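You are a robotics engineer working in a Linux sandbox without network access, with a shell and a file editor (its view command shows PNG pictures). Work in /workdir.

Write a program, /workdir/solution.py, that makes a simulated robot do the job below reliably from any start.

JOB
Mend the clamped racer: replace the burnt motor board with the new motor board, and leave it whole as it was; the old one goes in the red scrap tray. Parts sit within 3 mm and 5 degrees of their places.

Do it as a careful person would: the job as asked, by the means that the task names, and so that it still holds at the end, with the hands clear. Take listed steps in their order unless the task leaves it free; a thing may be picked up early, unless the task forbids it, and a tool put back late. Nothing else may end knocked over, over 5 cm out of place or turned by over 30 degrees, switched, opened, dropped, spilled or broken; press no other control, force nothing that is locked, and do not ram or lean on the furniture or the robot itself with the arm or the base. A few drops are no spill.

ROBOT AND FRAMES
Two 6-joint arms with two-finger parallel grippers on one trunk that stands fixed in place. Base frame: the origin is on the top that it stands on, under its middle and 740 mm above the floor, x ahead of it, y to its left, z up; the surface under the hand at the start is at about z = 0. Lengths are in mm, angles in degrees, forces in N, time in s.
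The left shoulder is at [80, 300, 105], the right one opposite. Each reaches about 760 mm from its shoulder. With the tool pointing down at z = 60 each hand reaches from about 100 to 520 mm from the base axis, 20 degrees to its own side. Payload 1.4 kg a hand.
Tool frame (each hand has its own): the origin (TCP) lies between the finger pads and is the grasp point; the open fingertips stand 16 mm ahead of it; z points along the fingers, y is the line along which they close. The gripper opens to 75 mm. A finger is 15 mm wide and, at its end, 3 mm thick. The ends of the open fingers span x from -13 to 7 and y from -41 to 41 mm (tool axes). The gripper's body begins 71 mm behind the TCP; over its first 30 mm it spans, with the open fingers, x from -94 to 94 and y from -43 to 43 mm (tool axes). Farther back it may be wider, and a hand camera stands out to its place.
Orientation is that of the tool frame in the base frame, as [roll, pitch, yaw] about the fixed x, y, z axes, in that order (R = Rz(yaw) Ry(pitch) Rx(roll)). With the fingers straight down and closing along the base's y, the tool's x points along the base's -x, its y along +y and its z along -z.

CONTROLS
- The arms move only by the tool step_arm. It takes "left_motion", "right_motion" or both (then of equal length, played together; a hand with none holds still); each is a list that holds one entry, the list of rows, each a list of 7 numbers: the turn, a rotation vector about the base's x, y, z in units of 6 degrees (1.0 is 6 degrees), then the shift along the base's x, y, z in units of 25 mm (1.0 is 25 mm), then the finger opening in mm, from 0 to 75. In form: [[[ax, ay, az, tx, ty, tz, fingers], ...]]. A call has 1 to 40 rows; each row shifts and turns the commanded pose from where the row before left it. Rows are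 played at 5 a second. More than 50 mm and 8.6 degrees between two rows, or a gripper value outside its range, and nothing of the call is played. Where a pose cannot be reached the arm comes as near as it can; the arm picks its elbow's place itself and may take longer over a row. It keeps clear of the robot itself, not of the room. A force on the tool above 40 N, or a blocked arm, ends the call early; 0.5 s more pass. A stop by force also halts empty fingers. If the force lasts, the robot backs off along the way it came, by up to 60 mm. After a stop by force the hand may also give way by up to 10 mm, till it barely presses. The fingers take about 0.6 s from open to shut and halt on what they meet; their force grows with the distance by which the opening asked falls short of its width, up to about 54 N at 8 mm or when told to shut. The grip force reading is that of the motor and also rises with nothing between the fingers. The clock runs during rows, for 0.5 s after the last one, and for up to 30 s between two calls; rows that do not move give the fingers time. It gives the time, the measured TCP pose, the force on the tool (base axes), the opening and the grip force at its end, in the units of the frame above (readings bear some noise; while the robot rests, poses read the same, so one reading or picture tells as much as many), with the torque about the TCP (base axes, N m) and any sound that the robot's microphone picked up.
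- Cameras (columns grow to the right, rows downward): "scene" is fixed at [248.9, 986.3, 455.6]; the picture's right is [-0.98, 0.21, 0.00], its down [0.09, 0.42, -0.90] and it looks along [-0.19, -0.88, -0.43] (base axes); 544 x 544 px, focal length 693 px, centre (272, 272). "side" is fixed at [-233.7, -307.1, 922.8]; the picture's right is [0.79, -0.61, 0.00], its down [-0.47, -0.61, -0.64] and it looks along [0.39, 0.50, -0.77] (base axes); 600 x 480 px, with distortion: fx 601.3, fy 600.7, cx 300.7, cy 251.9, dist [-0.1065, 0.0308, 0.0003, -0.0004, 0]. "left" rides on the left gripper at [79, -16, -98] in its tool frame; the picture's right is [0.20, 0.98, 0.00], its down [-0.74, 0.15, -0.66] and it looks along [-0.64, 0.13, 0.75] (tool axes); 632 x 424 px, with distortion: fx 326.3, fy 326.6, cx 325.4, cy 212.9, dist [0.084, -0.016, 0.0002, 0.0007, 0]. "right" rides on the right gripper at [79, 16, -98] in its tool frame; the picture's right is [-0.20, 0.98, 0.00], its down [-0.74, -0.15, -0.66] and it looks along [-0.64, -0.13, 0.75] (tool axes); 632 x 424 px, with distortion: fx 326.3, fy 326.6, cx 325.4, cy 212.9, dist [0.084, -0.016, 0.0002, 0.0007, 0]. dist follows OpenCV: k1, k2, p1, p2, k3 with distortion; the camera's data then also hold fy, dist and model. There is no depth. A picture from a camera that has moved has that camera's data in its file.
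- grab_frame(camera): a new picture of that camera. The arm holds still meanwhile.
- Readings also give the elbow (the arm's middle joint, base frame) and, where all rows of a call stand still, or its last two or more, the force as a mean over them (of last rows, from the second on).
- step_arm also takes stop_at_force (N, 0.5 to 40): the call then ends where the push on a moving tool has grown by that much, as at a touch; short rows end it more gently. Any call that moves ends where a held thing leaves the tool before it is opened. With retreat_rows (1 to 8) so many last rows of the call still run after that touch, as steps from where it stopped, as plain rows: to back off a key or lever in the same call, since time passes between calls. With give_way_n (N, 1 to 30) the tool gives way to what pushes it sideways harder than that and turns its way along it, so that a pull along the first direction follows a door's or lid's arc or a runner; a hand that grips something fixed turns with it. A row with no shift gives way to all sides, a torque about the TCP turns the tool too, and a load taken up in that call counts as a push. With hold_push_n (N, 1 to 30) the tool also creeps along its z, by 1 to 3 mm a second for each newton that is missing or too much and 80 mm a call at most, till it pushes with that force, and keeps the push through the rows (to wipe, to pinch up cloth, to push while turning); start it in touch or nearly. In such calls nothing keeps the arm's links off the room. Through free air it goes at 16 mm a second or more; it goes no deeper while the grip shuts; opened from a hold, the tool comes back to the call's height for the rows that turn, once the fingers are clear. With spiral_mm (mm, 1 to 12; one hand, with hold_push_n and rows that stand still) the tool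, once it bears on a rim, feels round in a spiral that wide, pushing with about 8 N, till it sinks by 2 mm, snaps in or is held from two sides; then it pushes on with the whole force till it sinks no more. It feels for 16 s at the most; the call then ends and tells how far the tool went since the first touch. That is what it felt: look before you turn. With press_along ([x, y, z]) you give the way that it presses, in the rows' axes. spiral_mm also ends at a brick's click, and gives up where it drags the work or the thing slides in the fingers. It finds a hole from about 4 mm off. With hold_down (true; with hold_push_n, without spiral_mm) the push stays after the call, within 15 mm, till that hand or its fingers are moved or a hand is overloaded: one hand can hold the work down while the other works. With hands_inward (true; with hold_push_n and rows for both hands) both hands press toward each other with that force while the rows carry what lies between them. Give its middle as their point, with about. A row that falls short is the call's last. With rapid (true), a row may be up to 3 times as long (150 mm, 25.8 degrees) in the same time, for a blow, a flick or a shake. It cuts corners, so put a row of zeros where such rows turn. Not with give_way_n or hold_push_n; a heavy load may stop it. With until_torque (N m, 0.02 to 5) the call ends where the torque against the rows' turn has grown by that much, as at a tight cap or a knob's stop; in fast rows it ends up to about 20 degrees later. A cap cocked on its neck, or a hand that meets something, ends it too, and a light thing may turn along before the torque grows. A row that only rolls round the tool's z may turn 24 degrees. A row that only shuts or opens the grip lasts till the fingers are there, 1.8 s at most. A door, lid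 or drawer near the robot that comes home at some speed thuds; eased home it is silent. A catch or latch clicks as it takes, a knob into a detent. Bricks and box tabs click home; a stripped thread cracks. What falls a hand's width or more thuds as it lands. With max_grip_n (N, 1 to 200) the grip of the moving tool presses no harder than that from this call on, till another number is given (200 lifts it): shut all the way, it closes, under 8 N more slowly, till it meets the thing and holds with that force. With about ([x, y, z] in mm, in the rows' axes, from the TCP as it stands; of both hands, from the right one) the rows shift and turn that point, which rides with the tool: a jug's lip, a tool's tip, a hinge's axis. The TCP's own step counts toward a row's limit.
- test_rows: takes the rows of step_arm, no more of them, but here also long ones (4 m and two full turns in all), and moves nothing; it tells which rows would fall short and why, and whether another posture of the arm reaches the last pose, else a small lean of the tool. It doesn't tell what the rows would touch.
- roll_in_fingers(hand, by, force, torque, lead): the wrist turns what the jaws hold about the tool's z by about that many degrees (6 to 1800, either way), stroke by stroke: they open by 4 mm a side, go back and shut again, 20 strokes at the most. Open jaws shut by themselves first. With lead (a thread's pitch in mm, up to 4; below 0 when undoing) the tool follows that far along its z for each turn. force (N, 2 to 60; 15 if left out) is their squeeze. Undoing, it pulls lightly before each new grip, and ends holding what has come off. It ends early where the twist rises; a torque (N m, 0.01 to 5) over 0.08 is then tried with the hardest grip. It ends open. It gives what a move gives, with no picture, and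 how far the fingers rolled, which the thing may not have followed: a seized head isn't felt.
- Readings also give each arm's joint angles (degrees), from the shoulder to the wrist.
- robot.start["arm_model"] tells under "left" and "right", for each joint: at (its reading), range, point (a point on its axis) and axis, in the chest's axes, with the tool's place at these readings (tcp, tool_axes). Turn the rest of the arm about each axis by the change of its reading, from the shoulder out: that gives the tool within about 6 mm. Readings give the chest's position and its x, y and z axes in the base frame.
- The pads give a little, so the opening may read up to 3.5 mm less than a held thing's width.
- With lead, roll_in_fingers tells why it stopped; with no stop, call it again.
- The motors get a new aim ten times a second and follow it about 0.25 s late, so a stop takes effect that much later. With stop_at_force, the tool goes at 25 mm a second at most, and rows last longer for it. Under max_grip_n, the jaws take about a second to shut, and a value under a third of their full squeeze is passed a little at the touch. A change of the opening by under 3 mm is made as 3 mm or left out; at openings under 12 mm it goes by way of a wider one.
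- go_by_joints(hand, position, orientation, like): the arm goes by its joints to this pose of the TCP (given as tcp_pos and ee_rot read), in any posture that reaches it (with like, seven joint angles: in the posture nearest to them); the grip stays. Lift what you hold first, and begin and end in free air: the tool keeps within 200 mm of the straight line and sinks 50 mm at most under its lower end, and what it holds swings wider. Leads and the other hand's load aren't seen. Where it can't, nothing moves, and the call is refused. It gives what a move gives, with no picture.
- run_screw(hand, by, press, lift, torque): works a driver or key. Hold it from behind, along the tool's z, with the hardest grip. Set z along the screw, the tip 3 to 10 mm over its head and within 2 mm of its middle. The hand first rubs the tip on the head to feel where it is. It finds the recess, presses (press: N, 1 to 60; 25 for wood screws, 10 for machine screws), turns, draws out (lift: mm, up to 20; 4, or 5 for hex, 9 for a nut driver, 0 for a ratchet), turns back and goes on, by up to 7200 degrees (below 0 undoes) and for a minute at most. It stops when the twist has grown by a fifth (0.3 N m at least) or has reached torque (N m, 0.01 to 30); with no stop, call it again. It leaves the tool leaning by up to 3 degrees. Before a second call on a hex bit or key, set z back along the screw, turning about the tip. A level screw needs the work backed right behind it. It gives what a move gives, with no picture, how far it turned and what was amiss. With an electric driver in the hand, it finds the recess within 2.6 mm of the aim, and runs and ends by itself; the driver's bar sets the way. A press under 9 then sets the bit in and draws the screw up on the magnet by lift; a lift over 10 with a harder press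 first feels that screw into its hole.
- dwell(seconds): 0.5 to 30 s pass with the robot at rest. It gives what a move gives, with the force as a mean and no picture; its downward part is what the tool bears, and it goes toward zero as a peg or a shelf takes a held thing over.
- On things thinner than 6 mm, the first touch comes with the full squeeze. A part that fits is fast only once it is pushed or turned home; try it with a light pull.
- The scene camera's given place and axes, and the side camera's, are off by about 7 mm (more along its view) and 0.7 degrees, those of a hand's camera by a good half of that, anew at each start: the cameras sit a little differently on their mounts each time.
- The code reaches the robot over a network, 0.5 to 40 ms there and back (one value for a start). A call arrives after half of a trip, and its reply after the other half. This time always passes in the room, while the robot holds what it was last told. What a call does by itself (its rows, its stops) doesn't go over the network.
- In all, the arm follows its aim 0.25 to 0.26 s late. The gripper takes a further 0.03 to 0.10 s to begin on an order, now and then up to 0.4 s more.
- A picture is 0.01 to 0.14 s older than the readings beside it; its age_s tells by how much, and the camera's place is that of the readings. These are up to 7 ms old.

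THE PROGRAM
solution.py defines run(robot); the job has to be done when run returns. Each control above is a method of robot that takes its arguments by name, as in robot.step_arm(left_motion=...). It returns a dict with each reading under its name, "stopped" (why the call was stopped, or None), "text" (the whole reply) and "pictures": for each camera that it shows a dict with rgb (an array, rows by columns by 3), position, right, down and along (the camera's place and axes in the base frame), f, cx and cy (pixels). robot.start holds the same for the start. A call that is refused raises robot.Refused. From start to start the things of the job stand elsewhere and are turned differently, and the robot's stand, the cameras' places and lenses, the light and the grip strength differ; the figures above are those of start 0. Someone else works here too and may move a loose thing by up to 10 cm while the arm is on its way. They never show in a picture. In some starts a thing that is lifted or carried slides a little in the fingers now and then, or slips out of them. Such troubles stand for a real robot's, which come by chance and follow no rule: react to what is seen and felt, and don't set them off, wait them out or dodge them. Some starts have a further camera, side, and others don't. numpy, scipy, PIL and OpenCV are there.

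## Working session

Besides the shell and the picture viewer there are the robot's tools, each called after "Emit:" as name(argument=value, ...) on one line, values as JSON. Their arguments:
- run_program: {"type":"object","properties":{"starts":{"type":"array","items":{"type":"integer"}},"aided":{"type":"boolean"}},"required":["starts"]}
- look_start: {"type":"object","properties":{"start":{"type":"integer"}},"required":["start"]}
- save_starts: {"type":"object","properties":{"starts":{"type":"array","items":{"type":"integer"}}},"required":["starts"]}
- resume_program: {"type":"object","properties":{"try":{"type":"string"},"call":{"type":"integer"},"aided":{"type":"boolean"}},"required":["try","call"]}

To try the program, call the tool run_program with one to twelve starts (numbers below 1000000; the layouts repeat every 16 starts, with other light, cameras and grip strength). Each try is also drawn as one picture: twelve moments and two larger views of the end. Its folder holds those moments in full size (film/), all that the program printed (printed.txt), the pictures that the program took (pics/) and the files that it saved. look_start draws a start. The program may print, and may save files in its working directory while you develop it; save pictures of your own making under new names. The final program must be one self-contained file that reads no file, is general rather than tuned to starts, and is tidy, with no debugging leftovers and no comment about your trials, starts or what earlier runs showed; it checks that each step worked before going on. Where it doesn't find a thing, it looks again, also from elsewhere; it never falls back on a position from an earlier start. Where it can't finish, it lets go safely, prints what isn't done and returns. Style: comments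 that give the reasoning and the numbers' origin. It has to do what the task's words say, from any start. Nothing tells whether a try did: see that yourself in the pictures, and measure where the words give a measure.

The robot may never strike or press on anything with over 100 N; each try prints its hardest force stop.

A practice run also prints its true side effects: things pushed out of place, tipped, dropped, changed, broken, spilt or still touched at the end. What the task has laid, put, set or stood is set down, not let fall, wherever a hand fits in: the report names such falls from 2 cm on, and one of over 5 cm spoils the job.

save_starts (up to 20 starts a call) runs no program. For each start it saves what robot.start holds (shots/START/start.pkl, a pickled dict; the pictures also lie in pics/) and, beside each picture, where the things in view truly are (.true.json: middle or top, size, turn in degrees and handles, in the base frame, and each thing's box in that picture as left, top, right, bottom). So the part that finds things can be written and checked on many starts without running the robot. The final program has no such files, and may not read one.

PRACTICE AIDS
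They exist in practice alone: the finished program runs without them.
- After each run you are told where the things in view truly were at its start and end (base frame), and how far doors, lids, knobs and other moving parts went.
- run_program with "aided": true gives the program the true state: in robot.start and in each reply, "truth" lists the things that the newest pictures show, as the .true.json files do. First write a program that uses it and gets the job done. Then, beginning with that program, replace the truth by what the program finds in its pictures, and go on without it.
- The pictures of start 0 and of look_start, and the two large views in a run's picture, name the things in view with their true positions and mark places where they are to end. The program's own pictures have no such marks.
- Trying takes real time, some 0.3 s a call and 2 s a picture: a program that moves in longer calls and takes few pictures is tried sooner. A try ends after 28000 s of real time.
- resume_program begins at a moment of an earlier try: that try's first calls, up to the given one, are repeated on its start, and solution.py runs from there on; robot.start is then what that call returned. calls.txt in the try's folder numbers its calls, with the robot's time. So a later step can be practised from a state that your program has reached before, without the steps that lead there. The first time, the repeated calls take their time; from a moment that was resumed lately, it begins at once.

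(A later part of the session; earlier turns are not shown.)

```bash
cd /workdir; ls; wc -l src/*.py; cat src/a_geometry.py src/b_models.py
```

```text
P.pkl
__pycache__
dev.py
devlog.py
drops.json
drops.py
exp.py
kin.py
mk.py
models.py
pics
runs
shots
sol.py
solution.py
src
src_v1
start0
tools
track.py
vis0.py
  141 src/a_geometry.py
  281 src/b_models.py
  313 src/c_vision.py
  250 src/d_arm.py
  121 src/e_table.py
  725 src/f_job.py
 1831 total
"""Replace the burnt motor board of the clamped racer.

The racer carries a stack on four posts: motor board, flight controller, canopy. The program
takes the stack apart, lays the burnt board in the red tray and builds the stack up again round
the new board.

The arms' readings are some degrees off and the posts leave under a millimetre of play, so every
grasp and every fit is steered by the hand's own camera: outline models of the things are laid
over the picture, and the same sightings correct the readings of the joints.

Lengths are in mm, angles in degrees, forces in N. A pose is a 4 x 4 matrix.
"""
import re
from contextlib import suppress

import cv2
import numpy as np
from scipy.ndimage import gaussian_filter1d
from scipy.optimize import lsq_linear
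from scipy.spatial import ConvexHull
from scipy.spatial.transform import Rotation


class Mishap(Exception):
    """A step did not work, but may work at another attempt."""


class GiveUp(Exception):
    """The job cannot be finished."""


# ---------------------------------------------------------------------------------- geometry

DOWN = np.diag([-1.0, 1.0, -1.0])   # fingers down, closing along y, camera looking toward +x
CORNERS = ((1, 1), (-1, 1), (-1, -1), (1, -1))


def turn(vector):
    return cv2.Rodrigues(np.radians(np.array(vector, float)))[0]


def turn_of(matrix):
    return np.degrees(cv2.Rodrigues(np.ascontiguousarray(matrix[:3, :3]))[0].ravel())


def pose(position=(0, 0, 0), axes=None, yaw=0.0):
    out = np.eye(4)
    out[:3, :3] = turn([0, 0, yaw]) if axes is None else turn([0, 0, yaw]) @ axes
    out[:3, 3] = position
    return out


def inverse(T):
    return pose(-T[:3, :3].T @ T[:3, 3], T[:3, :3].T)


def apply(T, points):
    return np.asarray(points, float) @ T[:3, :3].T + T[:3, 3]


def raised(T, height):
    return pose([0, 0, height]) @ T


def moved(T, step, pivot):
    """T shifted by step[:3] and turned by step[3:6] about the pivot."""
    R = turn(step[3:6])
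    return pose(pivot + step[:3] + R @ (T[:3, 3] - pivot), R @ T[:3, :3])


def difference(T, base):
    """The shift and the turn that take base to T."""
    return np.r_[T[:3, 3] - base[:3, 3], turn_of(T[:3, :3] @ base[:3, :3].T)]


def yaw_of(T):
    return float(np.degrees(np.arctan2(T[1, 0] - T[0, 1], T[0, 0] + T[1, 1])))


def heading(tool):
    """The yaw of a hand whose fingers point roughly down."""
    return yaw_of(tool @ pose(axes=DOWN))


def lean_of(tool):
    """How far such a hand leans about the line along which it closes, raising its camera."""
    return float(np.degrees(np.arcsin(np.clip(tool[2, 0], -1, 1))))


def tilt_of(T):
    return float(np.degrees(np.arccos(np.clip(T[2, 2], -1, 1))))


def levelled(T):
    return pose(T[:3, 3], yaw=yaw_of(T))


def wrap(angle):
    return (angle + 180) % 360 - 180


def length(vectors):
    return np.linalg.norm(vectors, axis=-1)


def rectangle(x0, x1, y0, y1, z=0.0):
    return np.array([(x0, y0, z), (x1, y0, z), (x1, y1, z), (x0, y1, z)], float)


def disc(x, y, radius, z=0.0):
    a = np.radians(np.arange(0, 360, 30))
    return np.c_[x + radius * np.cos(a), y + radius * np.sin(a), np.full(len(a), z)]


def rounded(half_x, half_y, radius, z=0.0):
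    """A rectangle with round corners."""
    return np.array([(sx * (half_x - radius) + radius * np.cos(a),
                      sy * (half_y - radius) + radius * np.sin(a), z)
                     for k, (sx, sy) in enumerate(CORNERS)
                     for a in np.radians(90 * k + np.array([0, 45, 90]))])


def arrow(tip, neck, tail, wing, shaft, z):
    """An arrow that points along -x: three places along it and two half widths."""
    side = [(neck, wing), (neck, shaft), (tail, shaft)]
    return np.array([(tip, 0, z)] + [(x, y, z) for x, y in side]
                    + [(x, -y, z) for x, y in side[::-1]], float)


def prism(polygon, z0, z1):
    return np.vstack([np.c_[polygon[:, :2], np.full(len(polygon), z)] for z in (z0, z1)])


class Solid:
    """A convex body, which hides what lies behind it and stands in the hand's way."""

    def __init__(self, *points):
        self.points = np.vstack(points)
        self.planes = np.unique(ConvexHull(self.points).equations.round(4), axis=0)


# ------------------------------------------------------------------------------- the things

# Hue, the half width of its range and the least saturation of each paint.
HUES = {'red': (0, 16, 0.36), 'orange': (18, 14, 0.42), 'green': (136, 42, 0.22),
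        'blue': (218, 23, 0.20), 'purple': (272, 27, 0.22)}

# For each kind of outline, a mix of red, green and blue that is higher inside it than outside.
MIXES = {'red': (1, -1.15, 0), 'orange': (1, -0.3, -0.7), 'green': (-1, 1, 0), 'blue': (-1, 0, 1),
         'purple': (0.5, -1, 0.5), 'hole': (0, 0, -1), 'rib': (0, 0, -1), 'strip': (-1, 1.15, 0),
         'white on grey': (0.5, 0.5, 0), 'white on green': (0.6, 0, 0.4),
         'white on purple': (0, 1, 0), 'finger': (-0.33, -0.33, -0.33)}

POST_PITCH = 15.25   # the posts stand on the usual 30.5 mm square
POST_TOP = 67.0      # above the table, as are the parts' seats


class Outline:
    """An edge to look for: a flat polygon or, with bulky, the silhouette of a convex body.

    inner and outer name the paint that must show on either side; sides picks some of a
    polygon's sides; reach (pixels) limits the search where a like edge lies close by.
    """

    def __init__(self, points, kind, bulky=False, inner=None, outer=None, sides=None, reach=99):
        self.points = np.array(points, float)
        self.kind, self.bulky, self.inner, self.outer = kind, bulky, inner, outer
        self.sides, self.reach = sides, reach

    def placed(self, T):
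        return Outline(apply(T, self.points), self.kind, self.bulky, self.inner, self.outer,
                       self.sides, self.reach)


class Thing:
    """A thing's model, and where it was last seen.

    Its origin is the middle of its underside and its x points to the racer's tail. patches are
    (polygon, weight) on its top face, positive where its paint shows. Turned by symmetry
    degrees it serves as well. All sizes were measured in the hand cameras' pictures.
    """

    def __init__(self, name, paint, half, height, outlines, solids, patches, symmetry=360):
        self.name, self.paint, self.half, self.height = name, paint, np.array(half), height
        self.outlines, self.solids, self.patches = outlines, solids, patches
        self.symmetry = symmetry
        self.lettering = self.scorched = None   # these tell the motor boards apart
        self.sighting = None   # (arm, its joint readings, the pose in its tool frame)
        self.trusted = False   # nothing is known to have moved it since
        self.fallen = False    # it once left the fingers, so it may lie any way up

    def note(self, arm, angles, T):
        """Keep the pose as the arm saw it, so that a later calibration corrects it too."""
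        self.sighting = (arm, angles, inverse(arm.true_pose(angles)) @ T)

    @property
    def in_hand(self):
        return self.sighting[2]

    @property
    def pose(self):
        arm, angles, in_tool = self.sighting
        return arm.true_pose(arm.angles if arm.load is self else angles) @ in_tool

    @property
    def lying(self):
        """Its pose; a tilt under 5 degrees is put down to the camera."""
        T = self.pose
        return levelled(T) if tilt_of(T) < 5 else T


class Part(Thing):
    """A part of the stack. seat: its underside's height there; entry: the height from which
    on it fits closely; tips: how far above its underside the fingertips hold it; grasps: the
    hand's possible yaws against it."""

    def __init__(self, *model, seat, entry, tips, grasps, symmetry=360):
        super().__init__(*model, symmetry)
        self.seat, self.entry, self.tips, self.grasps = seat, entry, tips, grasps
        self.rests = 0      # how often it was set down on its present way
        self.attempts = 0   # how often it was offered to the racer in its present grip
        self.fittings = 0   # how often it was left on the racer
        self.middle = np.array([0, 0, self.height / 2])
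        self.flip = pose(2 * self.middle, turn([180, 0, 0]))   # turns it over on the spot
        self.underside = [outline.placed(self.flip) for outline in self.outlines
                          if outline.kind in (self.paint, 'hole')]
        self.width = 2 * self.half[1]
        self.opening = min(self.width + 18, 75)   # 9 mm of room for each finger

    @property
    def corners(self):
        return np.vstack([solid.points for solid in self.solids])

    def lowest(self, T):
        return apply(T, self.corners)[:, 2].min()

    def facing(self, eye, T):
        """The outlines to look for from there: with the marks of its top, or its underside's."""
        return self.outlines if (eye - apply(T, self.middle)) @ T[:3, 2] > 0 else self.underside

    def grasp(self, yaw, lean=0, roll=0):
        """The tool's pose in the part's frame; roll carries it round to another face. The
        fingertips are 16 mm ahead of the TCP, and a corner of theirs dips as the hand leans."""
        tips = pose([0, 0, self.tips + abs(lean) / 15], DOWN @ turn([0, lean, 0]), yaw)
        if roll:   # held toward the edge that is, or is to be, on top, the hand can lean farther
            tips = moved(tips, np.r_[0, 0, 0, roll * tips[:3, 1]], self.middle)
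            tips[:2, 3] -= 12 * tips[:2, 2]
        return tips @ pose([0, 0, -16])

    def holds(self, T, yaw):
        """(lean, tool pose in its frame) for the ways to take it from above as it lies at T."""
        roll = min((0, 90, -90, 180), key=lambda roll: (T @ self.grasp(yaw, 0, roll))[2, 2])
        holds = [(lean, self.grasp(yaw, lean, roll)) for lean in LEANS]
        T = raised(T, -min(self.lowest(T), 15))   # so low, it lies on the table
        return [(lean, hold) for lean, hold in holds
                if clears_table(T @ hold) and abs((T @ hold)[2, 1]) < 0.7]

    def headroom(self, hold):
        """How far the hand has to rise for its fingertips to be 8 mm above the part."""
        top = apply(self.lying, self.corners)[:, 2].max()
        return top + 8 - apply(self.lying @ hold, [0, 0, 16])[2]

    def resting(self, hold):
        """The pose, over the origin, in which the hand can set it down most nearly top up. A
        board on its edge only tips over at 13 degrees, so it may be let go 4 degrees askew."""
        axis, rests = np.eye(3)[np.argmax(np.abs(hold[:3, 1]))], []
        for roll in np.add.outer([0, 90, -90, 180], [0, 4, -4]).ravel():
            T = pose(axes=turn(axis * roll)) @ pose(-self.middle)
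            rests.append(raised(T, -self.lowest(T)))
        # A rest higher than half its width is the canopy's on its lens, where it would not stay.
        return min(rests, key=lambda T: (not clears_table(T @ hold),
                                         apply(T, self.middle)[2] > self.half[0] + 5))


def holes(radius, paint):
    return [Outline(disc(sx * POST_PITCH, sy * POST_PITCH, radius, 10), 'hole', outer=paint,
                    reach=4) for sx, sy in CORNERS]


def face_patches(half):
    return [(rounded(half + 6, half + 6, 3), -0.4), (rounded(half, half, 3), 0.5)]


# Boards are held 3 mm above their underside, so that the fingertips stay off what lies below.
def motor_board(name, outlines, patches, symmetry):
    edge = rounded(21, 21, 3)
    outlines = [Outline(prism(edge, 7.5, 10), 'blue', True, 'blue')] + holes(1.75, 'blue') + outlines
    return Part(name, 'blue', (21, 21), 10, outlines, [Solid(prism(edge, 0, 10))],
                face_patches(21) + patches, seat=44, entry=POST_TOP, tips=3,
                grasps=(0, 90, 180, 270), symmetry=symmetry)


def burnt_board():
    board = motor_board('burnt motor board', [], [(disc(0, 0, 9), -1)], 90)
    board.scorched = True
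    return board


def new_board():
    ribs = [Outline(rectangle(s * 8, s * 17.5, y - 0.7, y + 0.7, 10), 'rib', sides=[0, 2], reach=3)
            for s in (1, -1) for y in range(-8, 9, 4)]
    board = motor_board('new motor board', ribs, [(rectangle(-2.5, 2.5, -13.5, 13.5), -1)], 360)
    board.scorched = False
    # Only its lettering, "4 x 45 A", tells which way round it lies. One sign to a millimetre,
    # as read from the racer's nose.
    board.lettering = np.array([[' +#'.index(sign) for sign in row] for row in LETTERING], float)
    return board


LETTERING = ('  #+          +# ###+   +#+ ',
             ' +#+  ++ +    ##+##+    ### ',
             '+##+  +###   ###+###+  +### ',
             '#+##   ##+  +###+++##  ####+',
             '+###  +###  +###+#+##  ##+##',
             '  ++  ++ +     + +##   #  ++')


def flight_controller():
    body = prism(rounded(20, 20, 3), 0, 10)
    mark = arrow(-12.75, 0.1, 11.3, 9.3, 3.2, 10)
    outlines = [Outline(body, 'purple', True, 'purple'),
                Outline(mark, 'white on purple', outer='purple')] + holes(1.95, 'purple')
    return Part('flight controller', 'purple', (20, 20), 10, outlines, [Solid(body)],
                face_patches(20) + [(mark, -2.5)], seat=54, entry=POST_TOP, tips=3,
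                grasps=(0, 90, 180, 270))


def canopy():
    body = np.vstack([prism(rounded(27, 27, 3.5), 0, 30.6), rounded(23.25, 23.25, 2.25, 36)])
    mark = arrow(-11.95, 0.1, 10.55, 8.75, 3.0, 36)
    outlines = [Outline(body, 'green', True, 'green'), Outline(mark, 'white on green', outer='green')]
    mount = prism(rectangle(-34, -27, -10.5, 10.5), 6.5, 26.5)
    lens = apply(pose([0, 0, 16.5], turn([0, -90, 0])), prism(disc(0, 0, 6.3), 34, 42))
    solids = [Solid(body), Solid(mount), Solid(lens)]
    # With its camera it is 69 mm long, too long for the fingers: it is only taken across.
    part = Part('canopy', 'green', (27, 27), 36, outlines, solids,
                face_patches(24) + [(mark, -2.5)], seat=40, entry=44, tips=12, grasps=(0, 180))
    part.underside = outlines[:1]
    return part


def scrap_tray():
    body = np.vstack([rounded(52, 67, 10, 0), rounded(55, 70, 13, 25)])
    walls = [rectangle(s * 47, s * 55, -70, 70) for s in (1, -1)]
    walls += [rectangle(-55, 55, s * 62, s * 70) for s in (1, -1)]
    solids = [Solid(prism(rectangle(-52, 52, -67, 67), 0, TRAY_FLOOR - 1))]
    solids += [Solid(prism(wall, 0, 25)) for wall in walls]
    return Thing('scrap tray', 'red', (55, 70), 25, [Outline(body, 'red', True, 'red')], solids,
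                 [(rounded(70, 85, 20), -0.6), (rounded(55, 70, 13), 0.5)], 180)


TRAY_FLOOR = 4.0


def racer_frame():
    """The frame in its clamp; the origin is on the table, under the stack's middle."""
    outlines = [Outline(arrow(-55.1, -45.8, -37.8, 6.8, 2.35, 40), 'white on grey')]
    solids = [Solid(prism(rounded(62, 48, 6), 0, 6)), Solid(prism(rounded(58, 31, 10), 37, 40)),
              Solid(prism(rectangle(-23.5, 23.5, -23.5, 23.5), 40, 44))]
    for sx, sy in CORNERS:
        x, y = 72 * sx, 86 * sy   # a motor, at the end of an arm that points at the middle
        along = pose(yaw=np.degrees(np.arctan2(y, x)))
        beam = apply(along, prism(rectangle(30, 112, -6.6, 6.6), 35.1, 39.9))
        solids += [Solid(beam), Solid(prism(disc(x, y, 14), 35, 56.4)),
                   Solid(prism(disc(x, y, 2.2), 56.4, 70)),
                   Solid(prism(disc(sx * POST_PITCH, sy * POST_PITCH, 1.5), 44, POST_TOP))]
        outlines += [Outline(apply(pose([x, y, 0], yaw=yaw), rectangle(6.7, 11.8, -2.4, 2.4, 56.45)),
                             'orange', inner='orange', reach=5) for yaw in range(30, 360, 60)]
        if sx < 0:   # the front arms are red, with a dark strip along them
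            strip = apply(along, rectangle(50, 92, -3.05, 3.05, 40.4))
            outlines += [Outline(beam, 'red', True, 'red'),
                         Outline(strip, 'strip', outer='red', sides=[0, 2])]
    return Thing('racer', None, (86, 100), 70, outlines, solids, [])


def finger_outlines(gap):
    """The edges of the open fingers that the hand's camera sees, in the tool frame."""
    out = []
    for s in (1, -1):
        front = [(7, 0, 16), (7, 2.76, 16), (7, 7.54, -11), (7, 17.97, -36), (7, 0, -36)]
        inside = [(7, 0, 16), (-4.85, 0, 16), (-29, 0, -15), (7, 0, -15)]
        for points, sides in ((front, [0, 1, 2]), (inside, [0, 1])):
            out.append(Outline([(x, s * (gap / 2 + d), z) for x, d, z in points], 'finger',
                               sides=sides))
    return out


# A finger's sections from the tip back: z and the least x in the tool frame, and its thickness.
FINGER_SECTIONS = ((16, -5, 3), (-11, -27, 7.5), (-40, -62, 20), (-62, -90, 29))

# The corners of the gripper's body and of its camera.
BODY = np.array([(x, y, -62) for x in (-94, 0, 47, 94) for y in (-43, 0, 43)]
                + [(112, y, -75) for y in (-35, 0, 35)], float)
LEANS = range(-48, 49, 8)


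def clears_table(tool):
    return tool[2, 2] < 0 and apply(tool, BODY)[:, 2].min() > 3


def hand_solids(gap):
    """The fingers and the gripper's body in the tool frame, 1 mm larger than they are."""
    out = [Solid(prism(rectangle(-94, 25, -70, 70), -62, -72))]
    for s in (1, -1):
        layers = [rectangle(x - 1, 8, s * (gap / 2 - 1), s * (gap / 2 + thick + 1), z + 1)
                  for z, x, thick in FINGER_SECTIONS]
        out += [Solid(*layers[:2]), Solid(*layers[1:])]
    return out


def hand_probes(opening, width):
    """Points round the hand and its camera, in the tool frame, to test the room it needs while
    the fingers go between that opening and a part's width."""
    levels, backs, thicknesses = np.array(FINGER_SECTIONS[::-1], float).T
    points = []
    for z in range(16, -62, -13):   # each slice is taken as wide as it is at its top
        back, thick = (np.interp(z - 13, levels, values) for values in (backs, thicknesses))
        points += [(x, s * y, z) for s in (1, -1) for y in (width / 2, opening / 2 + thick)
                   for x in np.linspace(back, 7, int((7 - back) / 14) + 2)]
    return np.vstack([points, BODY])
```

```bash
cd /workdir; cat src/c_vision.py src/d_arm.py
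```

```text
# ------------------------------------------------------------------------------------ seeing

SIGHT = 560   # farther off, a board is under 25 pixels wide


def likeness(rgb, paint):
    """How well each pixel shows the paint, from 0 to 1; hue hardly changes with the light."""
    flat = np.ascontiguousarray(rgb, np.float32).reshape(-1, 1, 3)
    hue, saturation, value = cv2.cvtColor(flat, cv2.COLOR_RGB2HSV).reshape(-1, 3).T
    middle, width, least = HUES[paint]
    saturation = saturation * value / (value + 8)   # grain makes near black look coloured
    return (np.clip((width - np.abs(wrap(hue - middle))) / 8 + 0.5, 0, 1)
            * np.clip((saturation - least) / 0.12 + 0.5, 0, 1)
            * np.clip((value - 16) / 10, 0, 1)).reshape(rgb.shape[:-1])


def camera_pose(picture):
    axes = np.array([picture['right'], picture['down'], picture['along']], float).T
    return pose(picture['position'], Rotation.from_matrix(axes).as_matrix())


def planes_of(solids, T):
    return [solid.planes @ inverse(T) for solid in solids]


class View:
    """A picture of a hand's camera, with the place it was taken from."""

    def __init__(self, arm, picture):
        self.arm, self.angles, self.gap = arm, arm.angles, arm.gap
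        self.raw = np.asarray(picture['rgb'])
        self.focal = np.array([picture['f'], picture.get('fy', picture['f'])], float)
        self.centre = np.array([picture['cx'], picture['cy']], float)
        self.lens = np.array(picture.get('dist', np.zeros(5)), float)
        self.hand = hand_solids(self.gap)
        self.refresh()

    def refresh(self):
        """Take up the arm's newest calibration."""
        self.rgb = self.raw * self.arm.gains
        self.tool = self.arm.true_pose(self.angles)
        self.place = self.tool @ self.arm.mount
        self.eye, self.to_camera = self.place[:3, 3], inverse(self.place)
        self.fingers = planes_of(self.hand, self.tool)

    def project(self, points):
        P = apply(self.to_camera, points)
        x, y = (P[..., k] / np.maximum(P[..., 2], 1.0) for k in (0, 1))
        k1, k2, p1, p2, k3 = self.lens
        r2 = np.minimum(x * x + y * y, 2.5)   # the polynomial folds back far outside the picture
        k = 1 + r2 * (k1 + r2 * (k2 + r2 * k3))
        return np.stack([x * k + 2 * p1 * x * y + p2 * (r2 + 2 * x * x),
                         y * k + 2 * p2 * x * y + p1 * (r2 + 2 * y * y)], -1) * self.focal + self.centre

    def ray(self, pixel):
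        flat = np.reshape((pixel - self.centre) / self.focal, (1, 1, 2))
        return self.place[:3, :3] @ np.r_[cv2.undistortPoints(flat, np.eye(3), self.lens).ravel(), 1]

    def ground(self, pixel, z):
        """Where a pixel's ray comes down to height z, if that is within sight."""
        ray = self.ray(pixel)
        reach = (z - self.eye[2]) / min(ray[2], -1e-6)
        return self.eye + ray * reach if reach * length(ray) < SIGHT else None

    def sample(self, pixels, image=None):
        pixels = pixels.astype(np.float32)
        return cv2.remap(self.rgb if image is None else image, pixels[..., 0], pixels[..., 1],
                         cv2.INTER_LINEAR)

    def shows(self, points, screens):
        """Which points lie in the picture with none of the screens (sets of planes) in front."""
        pixels = self.project(points)
        seen = np.all((pixels > 4) & (pixels < np.array(self.rgb.shape[1::-1]) - 5), -1)
        seen &= apply(self.to_camera, points)[..., 2] > 20
        rays = points[seen] - self.eye
        free = np.ones(len(rays), bool)
        for planes in screens:
            # Clip each ray by the planes. They are set 0.3 mm in, or a body would hide its skin.
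            speed = rays @ planes[:, :3].T
            at = -(planes @ np.r_[self.eye, 1] + 0.3) / np.where(speed == 0, 1e-9, speed)
            free &= np.where(speed < 0, at, 0).max(1).clip(0) >= np.where(speed < 0, 1, at).min(1).clip(None, 1)
        seen[seen] = free
        return seen


def trace(view, outline, T):
    """Points about 3 pixels apart along an outline: in the model's frame and in the picture,
    the inward normal there, and the share of a full step that each stands for."""
    P = apply(view.to_camera @ T, outline.points)
    flat = P[:, :2] / np.maximum(P[:, 2:], 10)
    ring = np.arange(len(P))
    if outline.bulky:
        ring = cv2.convexHull(flat.astype(np.float32), returnPoints=False).ravel()
    following = np.roll(ring, -1)
    sense = np.sign(np.sum(flat[ring, 0] * flat[following, 1] - flat[ring, 1] * flat[following, 0]))
    if outline.sides is not None:
        ring, following = ring[outline.sides], following[outline.sides]
    steps = length(flat[following] - flat[ring]) * view.focal[0] / 3
    counts = np.clip(np.round(steps - 0.5), 1, 80).astype(int)
    first, last = (outline.points[np.repeat(k, counts)] for k in (ring, following))
    points = first + (last - first) * np.concatenate([np.arange(1, n + 1) / (n + 1) for n in counts])[:, None]
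    pixels = view.project(apply(T, points))
    along = view.project(apply(T, points + 0.01 * (last - first))) - pixels
    normals = sense * np.c_[-along[:, 1], along[:, 0]] / (length(along)[:, None] + 1e-12)
    return points, pixels, normals, np.repeat(np.minimum(steps / counts, 1), counts)


def find_edges(view, outline, pixels, normals, reach):
    """The best edge along each normal, to a fraction of a pixel, and the trust in it (0 to 1)."""
    reach = min(reach, outline.reach)
    offsets = np.arange(-reach - 3, reach + 3.01, 0.5)
    line = pixels[:, None] + offsets[:, None] * normals[:, None]
    beside = np.c_[-normals[:, 1], normals[:, 0]][:, None]
    rgb = sum(view.sample(line + k * beside) for k in (-1, 0, 1)) / 3
    slope = 2 * gaussian_filter1d(rgb @ np.float32(MIXES[outline.kind]), 1.6, axis=1, order=1)
    contrast = slope / (gaussian_filter1d(rgb.max(2), 4, axis=1) + 15)
    score = np.minimum(contrast, 0.25 + 0.1 * contrast)   # among clear edges, nearness decides
    for paint, shift in ((outline.inner, -5), (outline.outer, 5)):
        if paint:
            score = score * np.roll(likeness(rgb, paint), shift, 1)
    peak = (slope >= np.roll(slope, 1, 1)) & (slope > np.roll(slope, -1, 1)) & (np.abs(offsets) <= reach)
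    best = np.argmax(np.where(peak, score * (1 - 0.5 * (offsets / reach) ** 2), -1), 1)
    rows, best = np.arange(len(best)), best.clip(1, len(offsets) - 2)
    a, b, c = (slope[rows, best + k] for k in (-1, 0, 1))
    offset = offsets[best] + 0.5 * np.clip(0.5 * (a - c) / np.minimum(a - 2 * b + c, -1e-6), -1, 1)
    return (pixels + offset[:, None] * normals,
            np.clip((score[rows, best] * peak[rows, best] - 0.015) / 0.06, 0, 1))


class Fit:
    """A model laid over a picture, by robust least squares on the distances to its edges.

    The pose starts at start (else at guess) and is drawn toward guess, which is good to about
    shift mm and tilt degrees. reaches are the search widths in pixels, round by round.
    Results: pose, spread (its covariance), match (the share of the outline in view that has an
    edge within a pixel) and amount (that outline's length in steps of 3 pixels).
    """

    def __init__(self, view, outlines, solids, screens, guess, shift, tilt, start=None,
                 reaches=(10, 7, 5, 4, 3, 2, 2), pivot=None):
        pivot = guess[:3, 3] if pivot is None else pivot
        # Blur makes all outlines of one kind look a little larger or smaller, by about half a
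        # pixel; that is fitted as well, so that it is not taken for nearness.
        kinds = sorted({outline.kind for outline in outlines})
        prior = np.diag(1 / np.r_[[shift] * 3, [tilt] * 3, [0.5] * len(kinds)] ** 2)
        state = np.zeros(6 + len(kinds))
        if start is not None:
            state[:6] = difference(start, guess)
        self.pose, self.spread, self.match, self.amount = guess, None, 0.0, 0.0
        for reach in reaches:
            T = moved(guess, state, pivot)
            found = self.edges(view, outlines, T, screens + planes_of(solids, T), reach, kinds)
            if found is None:
                return
            points, targets, normals, trust, share, kind = found
            for k in range(4):
                world = apply(moved(guess, state, pivot), points)
                pixels = view.project(world)
                slope = np.stack([((view.project(world + 0.01 * axis) - pixels) * normals).sum(1) / 0.01
                                  for axis in np.eye(3)], 1)
                jacobian = np.c_[slope, np.radians(np.cross(world - pivot - state[:3], slope)), kind]
                miss = ((targets - pixels) * normals).sum(1) - kind @ state[6:]
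                scale = max(0.45, reach / (3 + k))
                weighted = jacobian.T * trust * share / (1 + (miss / scale) ** 2) ** 2 / (2 * scale) ** 2
                firmness = weighted @ jacobian + prior
                state = state + np.linalg.solve(firmness, weighted @ miss - prior @ state)
        self.pose, self.spread = moved(guess, state, pivot), np.linalg.inv(firmness)[:6, :6]
        self.amount = share[(np.abs(miss) < 1) & (trust > 0.2)].sum()
        self.match = self.amount / share.sum()

    def merit(self):
        return self.match ** 2 * self.amount

    @staticmethod
    def edges(view, outlines, T, screens, reach, kinds):
        traces = [trace(view, outline, T) for outline in outlines]
        seen = view.shows(apply(T, np.vstack([points for points, *_ in traces])), screens)
        masks = np.split(seen, np.cumsum([len(points) for points, *_ in traces]))
        found = []
        for outline, traced, mask in zip(outlines, traces, masks):
            if mask.any():
                points, pixels, normals, share = (values[mask] for values in traced)
                targets, trust = find_edges(view, outline, pixels, normals, reach)
                kind = np.eye(len(kinds))[[kinds.index(outline.kind)] * len(points)]
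                found.append((points, targets, normals, trust, share, kind))
        return [np.concatenate(column) for column in zip(*found)] if found else None


def match_face(view, thing, guess, span, yaws, screens):
    """Slide and turn the thing's top face over the picture, within span mm of the guess.
    Returns the best pose and its score, which is 1 for a perfect match."""
    cell = max(thing.half) / 24
    size = int(1.35 * length(thing.half) / cell)
    steps = np.arange(-size - int(span / cell), size + int(span / cell) + 1) * cell
    X, Y = np.meshgrid(steps, steps)
    points = apply(guess, np.stack([X, Y, np.full_like(X, thing.height)], -1))
    paint = likeness(view.sample(view.project(points)), thing.paint)
    plane = np.float32((paint - 0.4) * view.shows(points, screens))   # what is hidden counts 0
    results = []
    for yaw in yaws:
        face = np.zeros((2 * size + 1, 2 * size + 1), np.float32)
        for polygon, weight in thing.patches:
            corners = (apply(pose(yaw=yaw), polygon)[:, :2] / cell + size) * 16
            cv2.fillPoly(face, [corners.round().astype(np.int32)], float(weight), shift=4)
        scores = cv2.matchTemplate(plane, cv2.GaussianBlur(face, (0, 0), 0.8), cv2.TM_CCORR)
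        _, score, _, (column, row) = cv2.minMaxLoc(scores)
        results.append((score / (0.6 * face[face > 0].sum() - 0.4 * face[face < 0].sum()),
                        steps[column + size], steps[row + size], yaw))
    score, x, y, yaw = max(results)
    return guess @ pose([x, y, 0], yaw=yaw), score


def fit_any_way_round(view, thing, screens, guess, shift):
    """All things are nearly square, so the match of a face may be off by quarter turns."""
    fits = []
    for yaw in range(0, thing.symmetry, 90):
        fits.append(Fit(view, thing.outlines, thing.solids, screens, guess @ pose(yaw=yaw), shift, 4))
        if not 0.3 < fits[-1].match < 0.9:   # it is something else, or it is right
            break
    return max(fits, key=lambda fit: fit.match)


def read_lettering(view, thing, T):
    """T, turned by half a turn if the lettering reads better that way round."""
    rows, columns = thing.lettering.shape
    Y, X = np.meshgrid((columns - 1) / 2 - np.arange(columns), (rows - 1) / 2 - np.arange(rows))
    red = view.sample(view.project(apply(T, np.stack([X, Y, np.full_like(X, thing.height)], -1))))[..., 0]
    return T if np.sum((red - red[::-1, ::-1]) * thing.lettering) >= 0 else T @ pose(yaw=180)


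def find_lens(view, canopy, T, screens):
    """T, turned by quarters so that the canopy's lens lies where the picture is black. Only that
    tells its nose when the arrow on its top is out of sight."""
    lens = canopy.solids[-1].points
    inside = (lens + lens.mean(0)) / 2

    def blackness(T):
        points = apply(T, inside)[None]
        rgb = view.sample(view.project(points))
        black = (rgb.max(2) < 60) & (likeness(rgb, canopy.paint) < 0.3)
        return np.where(black, 1, -1)[view.shows(points, screens + planes_of(canopy.solids[:-1], T))].sum()

    return max((T @ pose(yaw=yaw) for yaw in range(0, 360, 90)), key=blackness)


def looks_scorched(view, T, screens):
    """Whether a motor board is the burnt one; None if too little of it shows. Its middle has
    about half the blue of its rim, where the new one has as much or more."""
    rings = apply(T, [disc(0, 0, radius, 10) for radius in (5, 17)])
    blue, seen = view.sample(view.project(rings))[..., 2], view.shows(rings, screens)
    if seen.sum(1).min() < 4:
        return None
    return bool(np.median(blue[0][seen[0]]) < 0.8 * np.median(blue[1][seen[1]]))


def paint_patches(view, thing, floor):
    """Patches of the thing's paint and rough size: their pixels, and their place on that floor."""
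    mask = np.uint8(likeness(cv2.blur(view.rgb, (3, 3)), thing.paint) > 0.5)
    mask = cv2.morphologyEx(mask, cv2.MORPH_CLOSE, np.ones((5, 5), np.uint8))
    _, labels, stats, centres = cv2.connectedComponentsWithStats(mask)
    for label in 1 + np.argsort(-stats[1:, 4])[:8]:
        point = view.ground(centres[label], floor + 0.8 * thing.height)
        if point is not None:
            distance = length(point - view.eye)
            expected = 4 * thing.half.prod() * (view.eye[2] - point[2]) / distance
            # Fingers may hide most of it; its sides and the picture's rim make it look larger.
            if 0.25 < stats[label, 4] * (distance / view.focal[0]) ** 2 / expected < 6:
                yield np.argwhere(labels == label)[:, ::-1], np.r_[point[:2], floor]


def convex_shape(pixels):
    """The convex hull round its centroid and scaled to unit area; that centroid and scale."""
    hull = cv2.convexHull(np.float32(pixels))[:, 0]
    moments = cv2.moments(hull)
    area = max(moments['m00'], 1)
    centroid = np.array([moments['m10'], moments['m01']]) / area
    return np.float32((hull - centroid) / area ** 0.5), centroid, area ** 0.5


def silhouette_poses(view, part, pixels, distance):
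    """Poses, with the top toward the camera, whose silhouette is most like a patch's."""
    shape, centroid, size = convex_shape(pixels)
    ray = view.ray(centroid) / length(view.ray(centroid))
    body = np.vstack([solid.points for solid in part.solids[:2]]) - part.middle   # no lens
    ranked, out = [], []
    for R in Rotation.random(2000, random_state=0).as_matrix():   # about 10 degrees apart
        if R[:, 2] @ ray < 0:
            other, _, other_size = convex_shape(view.project(view.eye + ray * distance + body @ R.T))
            T = pose(view.eye + ray * distance * other_size / size, R) @ pose(-part.middle)
            ranked.append((cv2.intersectConvexConvex(shape, other)[0], T))
    for _, T in sorted(ranked, key=lambda pair: -pair[0])[:60]:
        if all(T[:3, 2] @ other[:3, 2] < 0.95 for other in out):
            out.append(T)
    return out[:6]


def fit_part(view, part, screens, T, play, outlines=None):
    """Fit a part that lies within about play mm and degrees of T, whichever way up that is."""
    return Fit(view, outlines or part.facing(view.eye, T), part.solids, screens, T, play, play,
               pivot=apply(T, part.middle))


def fit_tumbled(view, part, screens, pixels, distance):
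    """Fit a part that may lie any way up: first its bare shape, then each way round."""
    bare = [outline for outline in part.outlines if outline.kind in (part.paint, 'hole')]
    shape = max((fit_part(view, part, screens, T, 15, bare)
                 for T in silhouette_poses(view, part, pixels, distance)), key=Fit.merit)
    if shape.match < 0.5:
        return shape
    return max((fit_part(view, part, screens, shape.pose @ side @ pose(yaw=yaw), 6)
                for yaw in range(0, 360, 90) for side in (np.eye(4), part.flip)), key=Fit.merit)


# ------------------------------------------------------------------------------------ moving

class Arm:
    """One arm. Poses given to it and by it are true ones, as far as its calibration goes."""

    def __init__(self, robot, side):
        self.robot, self.side = robot, side
        model, chest = robot.start['arm_model'][side], np.array(robot.start['chest position'])
        self.joints = [k for k, axis in enumerate(model['axis']) if np.any(axis)]
        self.zero, axes, points, ranges = (np.array(model[key], float)[self.joints]
                                           for key in ('at', 'axis', 'point', 'range'))
        self.axes, self.points = axes / length(axes)[:, None], points + chest
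        self.limits = ranges + [2, -2]   # friction puts the command a little beyond the reading
        self.end = pose(np.array(model['tcp']) + chest,
                        Rotation.from_matrix(np.array(model['tool_axes']).T).as_matrix())
        self.base = self.points[0, :2]
        self.offsets = np.zeros(6)   # true joint angles less the read ones
        self.gains = np.ones(3, np.float32)   # they take the colour cast out of its camera
        self.order = 75.0            # the opening last asked for
        self.load = None             # the part in the fingers
        self.sounds = []             # what the microphone picked up during its moves
        self.read(robot.start)
        self.given_mount = inverse(self.chain(self.angles)[0]) @ camera_pose(robot.start['pictures'][side])
        self.mount = self.given_mount

    def chain(self, angles, in_tool=np.eye(4)):
        """The pose of the tool, or of a frame fixed to it, and its change with each joint."""
        T, axes, points = np.eye(4), [], []
        for axis, point, angle in zip(self.axes, self.points, angles - self.zero):
            axes.append(T[:3, :3] @ axis)
            points.append(apply(T, point))
            R = turn(axis * angle)
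            T = T @ pose(point - R @ point, R)
        T = T @ self.end @ in_tool
        return T, np.c_[np.radians(np.cross(axes, T[:3, 3] - points)), axes].T

    def solve(self, T, angles, offsets, limits):
        """Joint readings for a pose. At a joint's limit the tool leans and keeps its place."""
        weights = np.array([1, 1, 1, 0.4, 0.4, 0.4])
        angles = np.clip(angles, *limits.T)
        for _ in range(30):
            now, jacobian = self.chain(angles + offsets)
            step = lsq_linear(jacobian * weights[:, None], difference(T, now) * weights,
                              np.clip(limits.T - angles, -20, 20), method='bvls').x
            angles = angles + step
            if np.abs(step).max() < 0.01:
                break
        return angles

    def true_pose(self, angles):
        return self.chain(angles + self.offsets)[0]

    @property
    def tool(self):
        return self.true_pose(self.angles)

    def bearing(self, places):
        away = np.asarray(places)[..., :2] - self.base
        return np.degrees(np.arctan2(away[..., 1], away[..., 0]))

    def posture(self, T):
        """Joint readings for a pose with the fingers roughly down, wherever the arm is now."""
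        bearing = self.bearing(T[:3, 3])
        wrist = wrap(heading(T) - bearing)
        seed = np.r_[bearing * self.axes[0, 2], self.zero[1:5], wrist * self.axes[5, 2]]
        return self.solve(T, seed, self.offsets, self.limits)

    def bends_to(self, T):
        """Whether the joints allow that pose."""
        return length(difference(T, self.true_pose(self.posture(T)))) < 0.5

    def take_reading(self, T, angles):
        """The joint angles are given coarsely; refine them by the tool's pose as it was read."""
        self.angles = self.solve(T, angles, 0, self.limits + [-30, 30])

    def read(self, reply):
        axes = Rotation.from_euler('xyz', reply[self.side + '_ee_rot'], degrees=True).as_matrix()
        self.take_reading(pose(reply[self.side + '_tcp_pos'], axes),
                          np.array(reply[self.side + '_joint angles'], float)[self.joints])
        self.gap, self.squeeze = reply[self.side + '_finger_gap'], reply[self.side + '_gripper_force']
        self.sounds += re.findall(r'\w+', str(reply.get('heard', '')))
        self.reply = reply

    def look(self):
        picture = self.robot.grab_frame(camera=self.side)['pictures'][self.side]
        self.take_reading(camera_pose(picture) @ inverse(self.given_mount), self.angles)
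        return View(self, picture)

    def grips(self, part):
        """Whether the gap fits the part; the pads make it read up to 3.5 mm less."""
        return part.width - 4 < self.gap < part.width + 0.2 and self.squeeze > 5

    def unload(self):
        """The part is no longer held; where it lies now has to be seen."""
        part = self.load
        part.note(self, self.angles, part.pose)
        part.trusted, self.load = False, None
        return part

    def motion(self, steps, opening):
        """Steps (shift in mm, turn in degrees) as the robot takes them."""
        rows = [np.r_[step[3:] / 6, step[:3] / 25, opening].tolist() for step in steps]
        return {self.side + '_motion': [rows]}

    def play(self, steps, **options):
        """Play steps; returns why they were stopped, if so."""
        for first in range(0, len(steps), 40):
            try:
                self.read(self.robot.step_arm(**self.motion(steps[first:first + 40], self.order), **options))
            except self.robot.Refused as refusal:
                raise Mishap(f'a move was refused: {refusal}')
            if self.load and self.gap < self.load.width - 10:
                self.load.fallen = True
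                raise Mishap(f'the {self.unload().name} left the fingers')
            if self.reply['stopped']:
                break
        return self.reply['stopped']

    def path(self, goal, pace):
        """Poses along the straight line to the goal, each with its joint readings as a seed.
        The turn follows the joints, so the wrist goes the way round that its limits allow."""
        start, end = self.tool, self.posture(goal)
        count = int(np.ceil(max(length(goal[:3, 3] - start[:3, 3]) / pace, 1,
                                np.abs(end - self.angles)[[0, 5]].sum() / 6,
                                length(difference(goal, start)[3:]) / 6)))
        shares = np.arange(1, count + 1)[:, None] / count
        seeds = self.angles + shares * (end - self.angles)
        places = start[:3, 3] + shares * (goal[:3, 3] - start[:3, 3])
        # Within 160 mm of its own foot the hand may meet it, and a leaning hand from farther
        # off, so there the line bends round.
        away = places[:, :2] - self.base
        radii = length(np.array([start[:2, 3], goal[:2, 3]]) - self.base)
        lean = max(abs(lean_of(start)), abs(lean_of(goal)))
        least = np.minimum(radii[0] + shares * (radii[1] - radii[0]), 160 + 2.5 * lean)
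        places[:, :2] = self.base + away * np.maximum(least / length(away)[:, None], 1)
        return [(pose(place, self.true_pose(seed)[:3, :3]), seed) for place, seed in zip(places, seeds)]

    def steps(self, path):
        """Rows are steps from the commanded pose, which friction keeps a little apart from the
        read one; stepping by the change of the reading wanted keeps that lead."""
        poses = [self.chain(self.angles)[0]]
        poses += [self.chain(self.solve(T, seed, self.offsets, self.limits))[0] for T, seed in path]
        return [difference(after, before) for before, after in zip(poses, poses[1:])]

    def reaches(self, goal, opening):
        """Whether the robot lets the hand come down to the goal, with 3 mm to spare all round."""
        path, seed = self.path(raised(goal, 80), 25)[::-4][::-1], self.posture(goal)
        around = [(pose([3 * sx, 3 * sy, 0]) @ goal, seed) for sx, sy in CORNERS]
        reply = self.robot.test_rows(**self.motion(self.steps(path + around), opening))
        short = reply.get(self.side + ' hand would fall short', '').split('(')[0]
        return all(int(row) <= len(path) for row in re.findall(r'\d+', short))

    def follow(self, path, **options):
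        steps = []
        for step in self.steps(path):
            parts = int(max(length(step[:3]) / 45, length(step[3:]) / 8)) + 1   # a row's limits
            steps += [step / parts] * parts
        return self.play(steps, **options)

    def glide(self, goal, pace=25, **options):
        """Go straight to the goal, at pace mm to a row of 0.2 s."""
        return self.follow(self.path(goal, pace), **options)

    def settle(self, goal, within, pace=25, **options):
        """Go to the goal, and repeat for what friction leaves over."""
        for _ in range(3):
            stopped = self.glide(goal, pace, **options)
            if stopped:
                raise Mishap(f'the {self.side} hand was stopped: {stopped}')
            if length(goal[:3, 3] - self.tool[:3, 3]) < within:
                break

    def lower(self, goal, force, beyond=0.0):
        """Go down to the goal, or that far beyond, until something is touched. Returns how high
        above the goal the hand is then. Friction can pass for a touch, so a stop short of the
        goal only counts when a second push gets hardly farther."""
        height = np.inf
        for _ in range(4):
            stopped = self.glide(raised(goal, -beyond), 4, stop_at_force=force)
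            before, height = height, self.tool[2, 3] - goal[2, 3]
            if height < 1.5 or (stopped and height > before - 3):
                break
        return height

    def set_fingers(self, opening):
        self.order = opening
        self.play([np.zeros(6)] * 3)

    def calibrate_colours(self, views):
        """The lower edge of every picture shows the gripper's body. It is a neutral grey, on
        which the table throws 2 % more red and 5 % less blue."""
        grey = np.mean([view.raw[-40:, 200:430] for view in views], (0, 1, 2))
        self.gains = np.float32([1.02, 1, 0.95] * grey[1:2] / grey)

    def calibrate_mount(self, views):
        """Find the camera's true place on the hand from the fingers, which it always sees.
        Its given axes are good to 0.4 degrees, its given place only to several mm."""
        fits = [(view, Fit(view, finger_outlines(view.gap), [], [], view.tool, 6, 0.4,
                           reaches=(30, 25, 20, 12, 8, 5, 3, 2), pivot=view.eye)) for view in views]
        best = max(fit.match for _, fit in fits)
        if best > 0.6:
            steps = [difference(inverse(fit.pose) @ view.place, self.mount)
                     for view, fit in fits if fit.match > 0.85 * best]
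            self.mount = moved(self.mount, np.median(steps, 0), self.mount[:3, 3])
        return best > 0.6


class Calibration:
    """The constant errors of both arms' joint readings, found from what the cameras see: the
    clamped racer never moves, and it and all loose things stand level at a known height."""

    def __init__(self, arms):
        self.arms, self.sightings, self.racer = arms, [], None

    def add(self, view, fit, floor=None):
        """Take in a fit of the racer or, with its floor's height, of a loose thing."""
        if floor is None and self.racer is None:
            self.racer = pose([*fit.pose[:2, 3], 0], yaw=yaw_of(fit.pose))
        # Backlash and sag add about 1 mm and 0.3 degrees, which tells more at a distance.
        slack = 1 + length(fit.pose[:3, 3] - view.eye) / 300
        spread = fit.spread + np.diag([slack ** 2] * 3 + [0.4 ** 2] * 3)
        rows = [0, 1, 2, 3, 4, 5] if floor is None else [2, 3, 4]
        whiten = np.linalg.inv(np.linalg.cholesky(spread[np.ix_(rows, rows)])) @ np.eye(6)[rows]
        self.sightings.append((view.arm, view.angles, inverse(view.tool) @ fit.pose, floor, whiten))
        for _ in range(3):
            self.improve()
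        view.refresh()

    def improve(self):
        """One step of robust least squares on 12 joint errors and the racer's x, y and yaw."""
        prior = np.diag([1 / 2.5] * 12 + [1e-3] * 3)   # the errors are a few degrees
        left, right = [prior], [-prior @ np.r_[self.arms[0].offsets, self.arms[1].offsets, 0, 0, 0]]
        for arm, angles, in_tool, floor, whiten in self.sightings:
            T, jacobian = arm.chain(angles + arm.offsets, in_tool)
            rows, first = np.zeros((6, 15)), 6 * self.arms.index(arm)
            rows[:, first:first + 6] = jacobian
            if floor is None:
                rows[[0, 1, 5], [12, 13, 14]] = -1
            true = self.racer if floor is None else pose([*T[:2, 3], floor], yaw=yaw_of(T))
            miss = whiten @ difference(true, T)
            weight = (1 + np.mean(miss ** 2) / 4) ** -0.5
            left.append(weight * whiten @ rows)
            right.append(weight * miss)
        step = np.linalg.lstsq(np.vstack(left), np.concatenate(right), rcond=None)[0]
        for k, arm in enumerate(self.arms):
            arm.offsets = arm.offsets + step[6 * k:6 * k + 6]
        if self.racer is not None:
            self.racer = moved(self.racer, np.r_[step[12:14], 0, 0, 0, step[14]], self.racer[:3, 3])
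```

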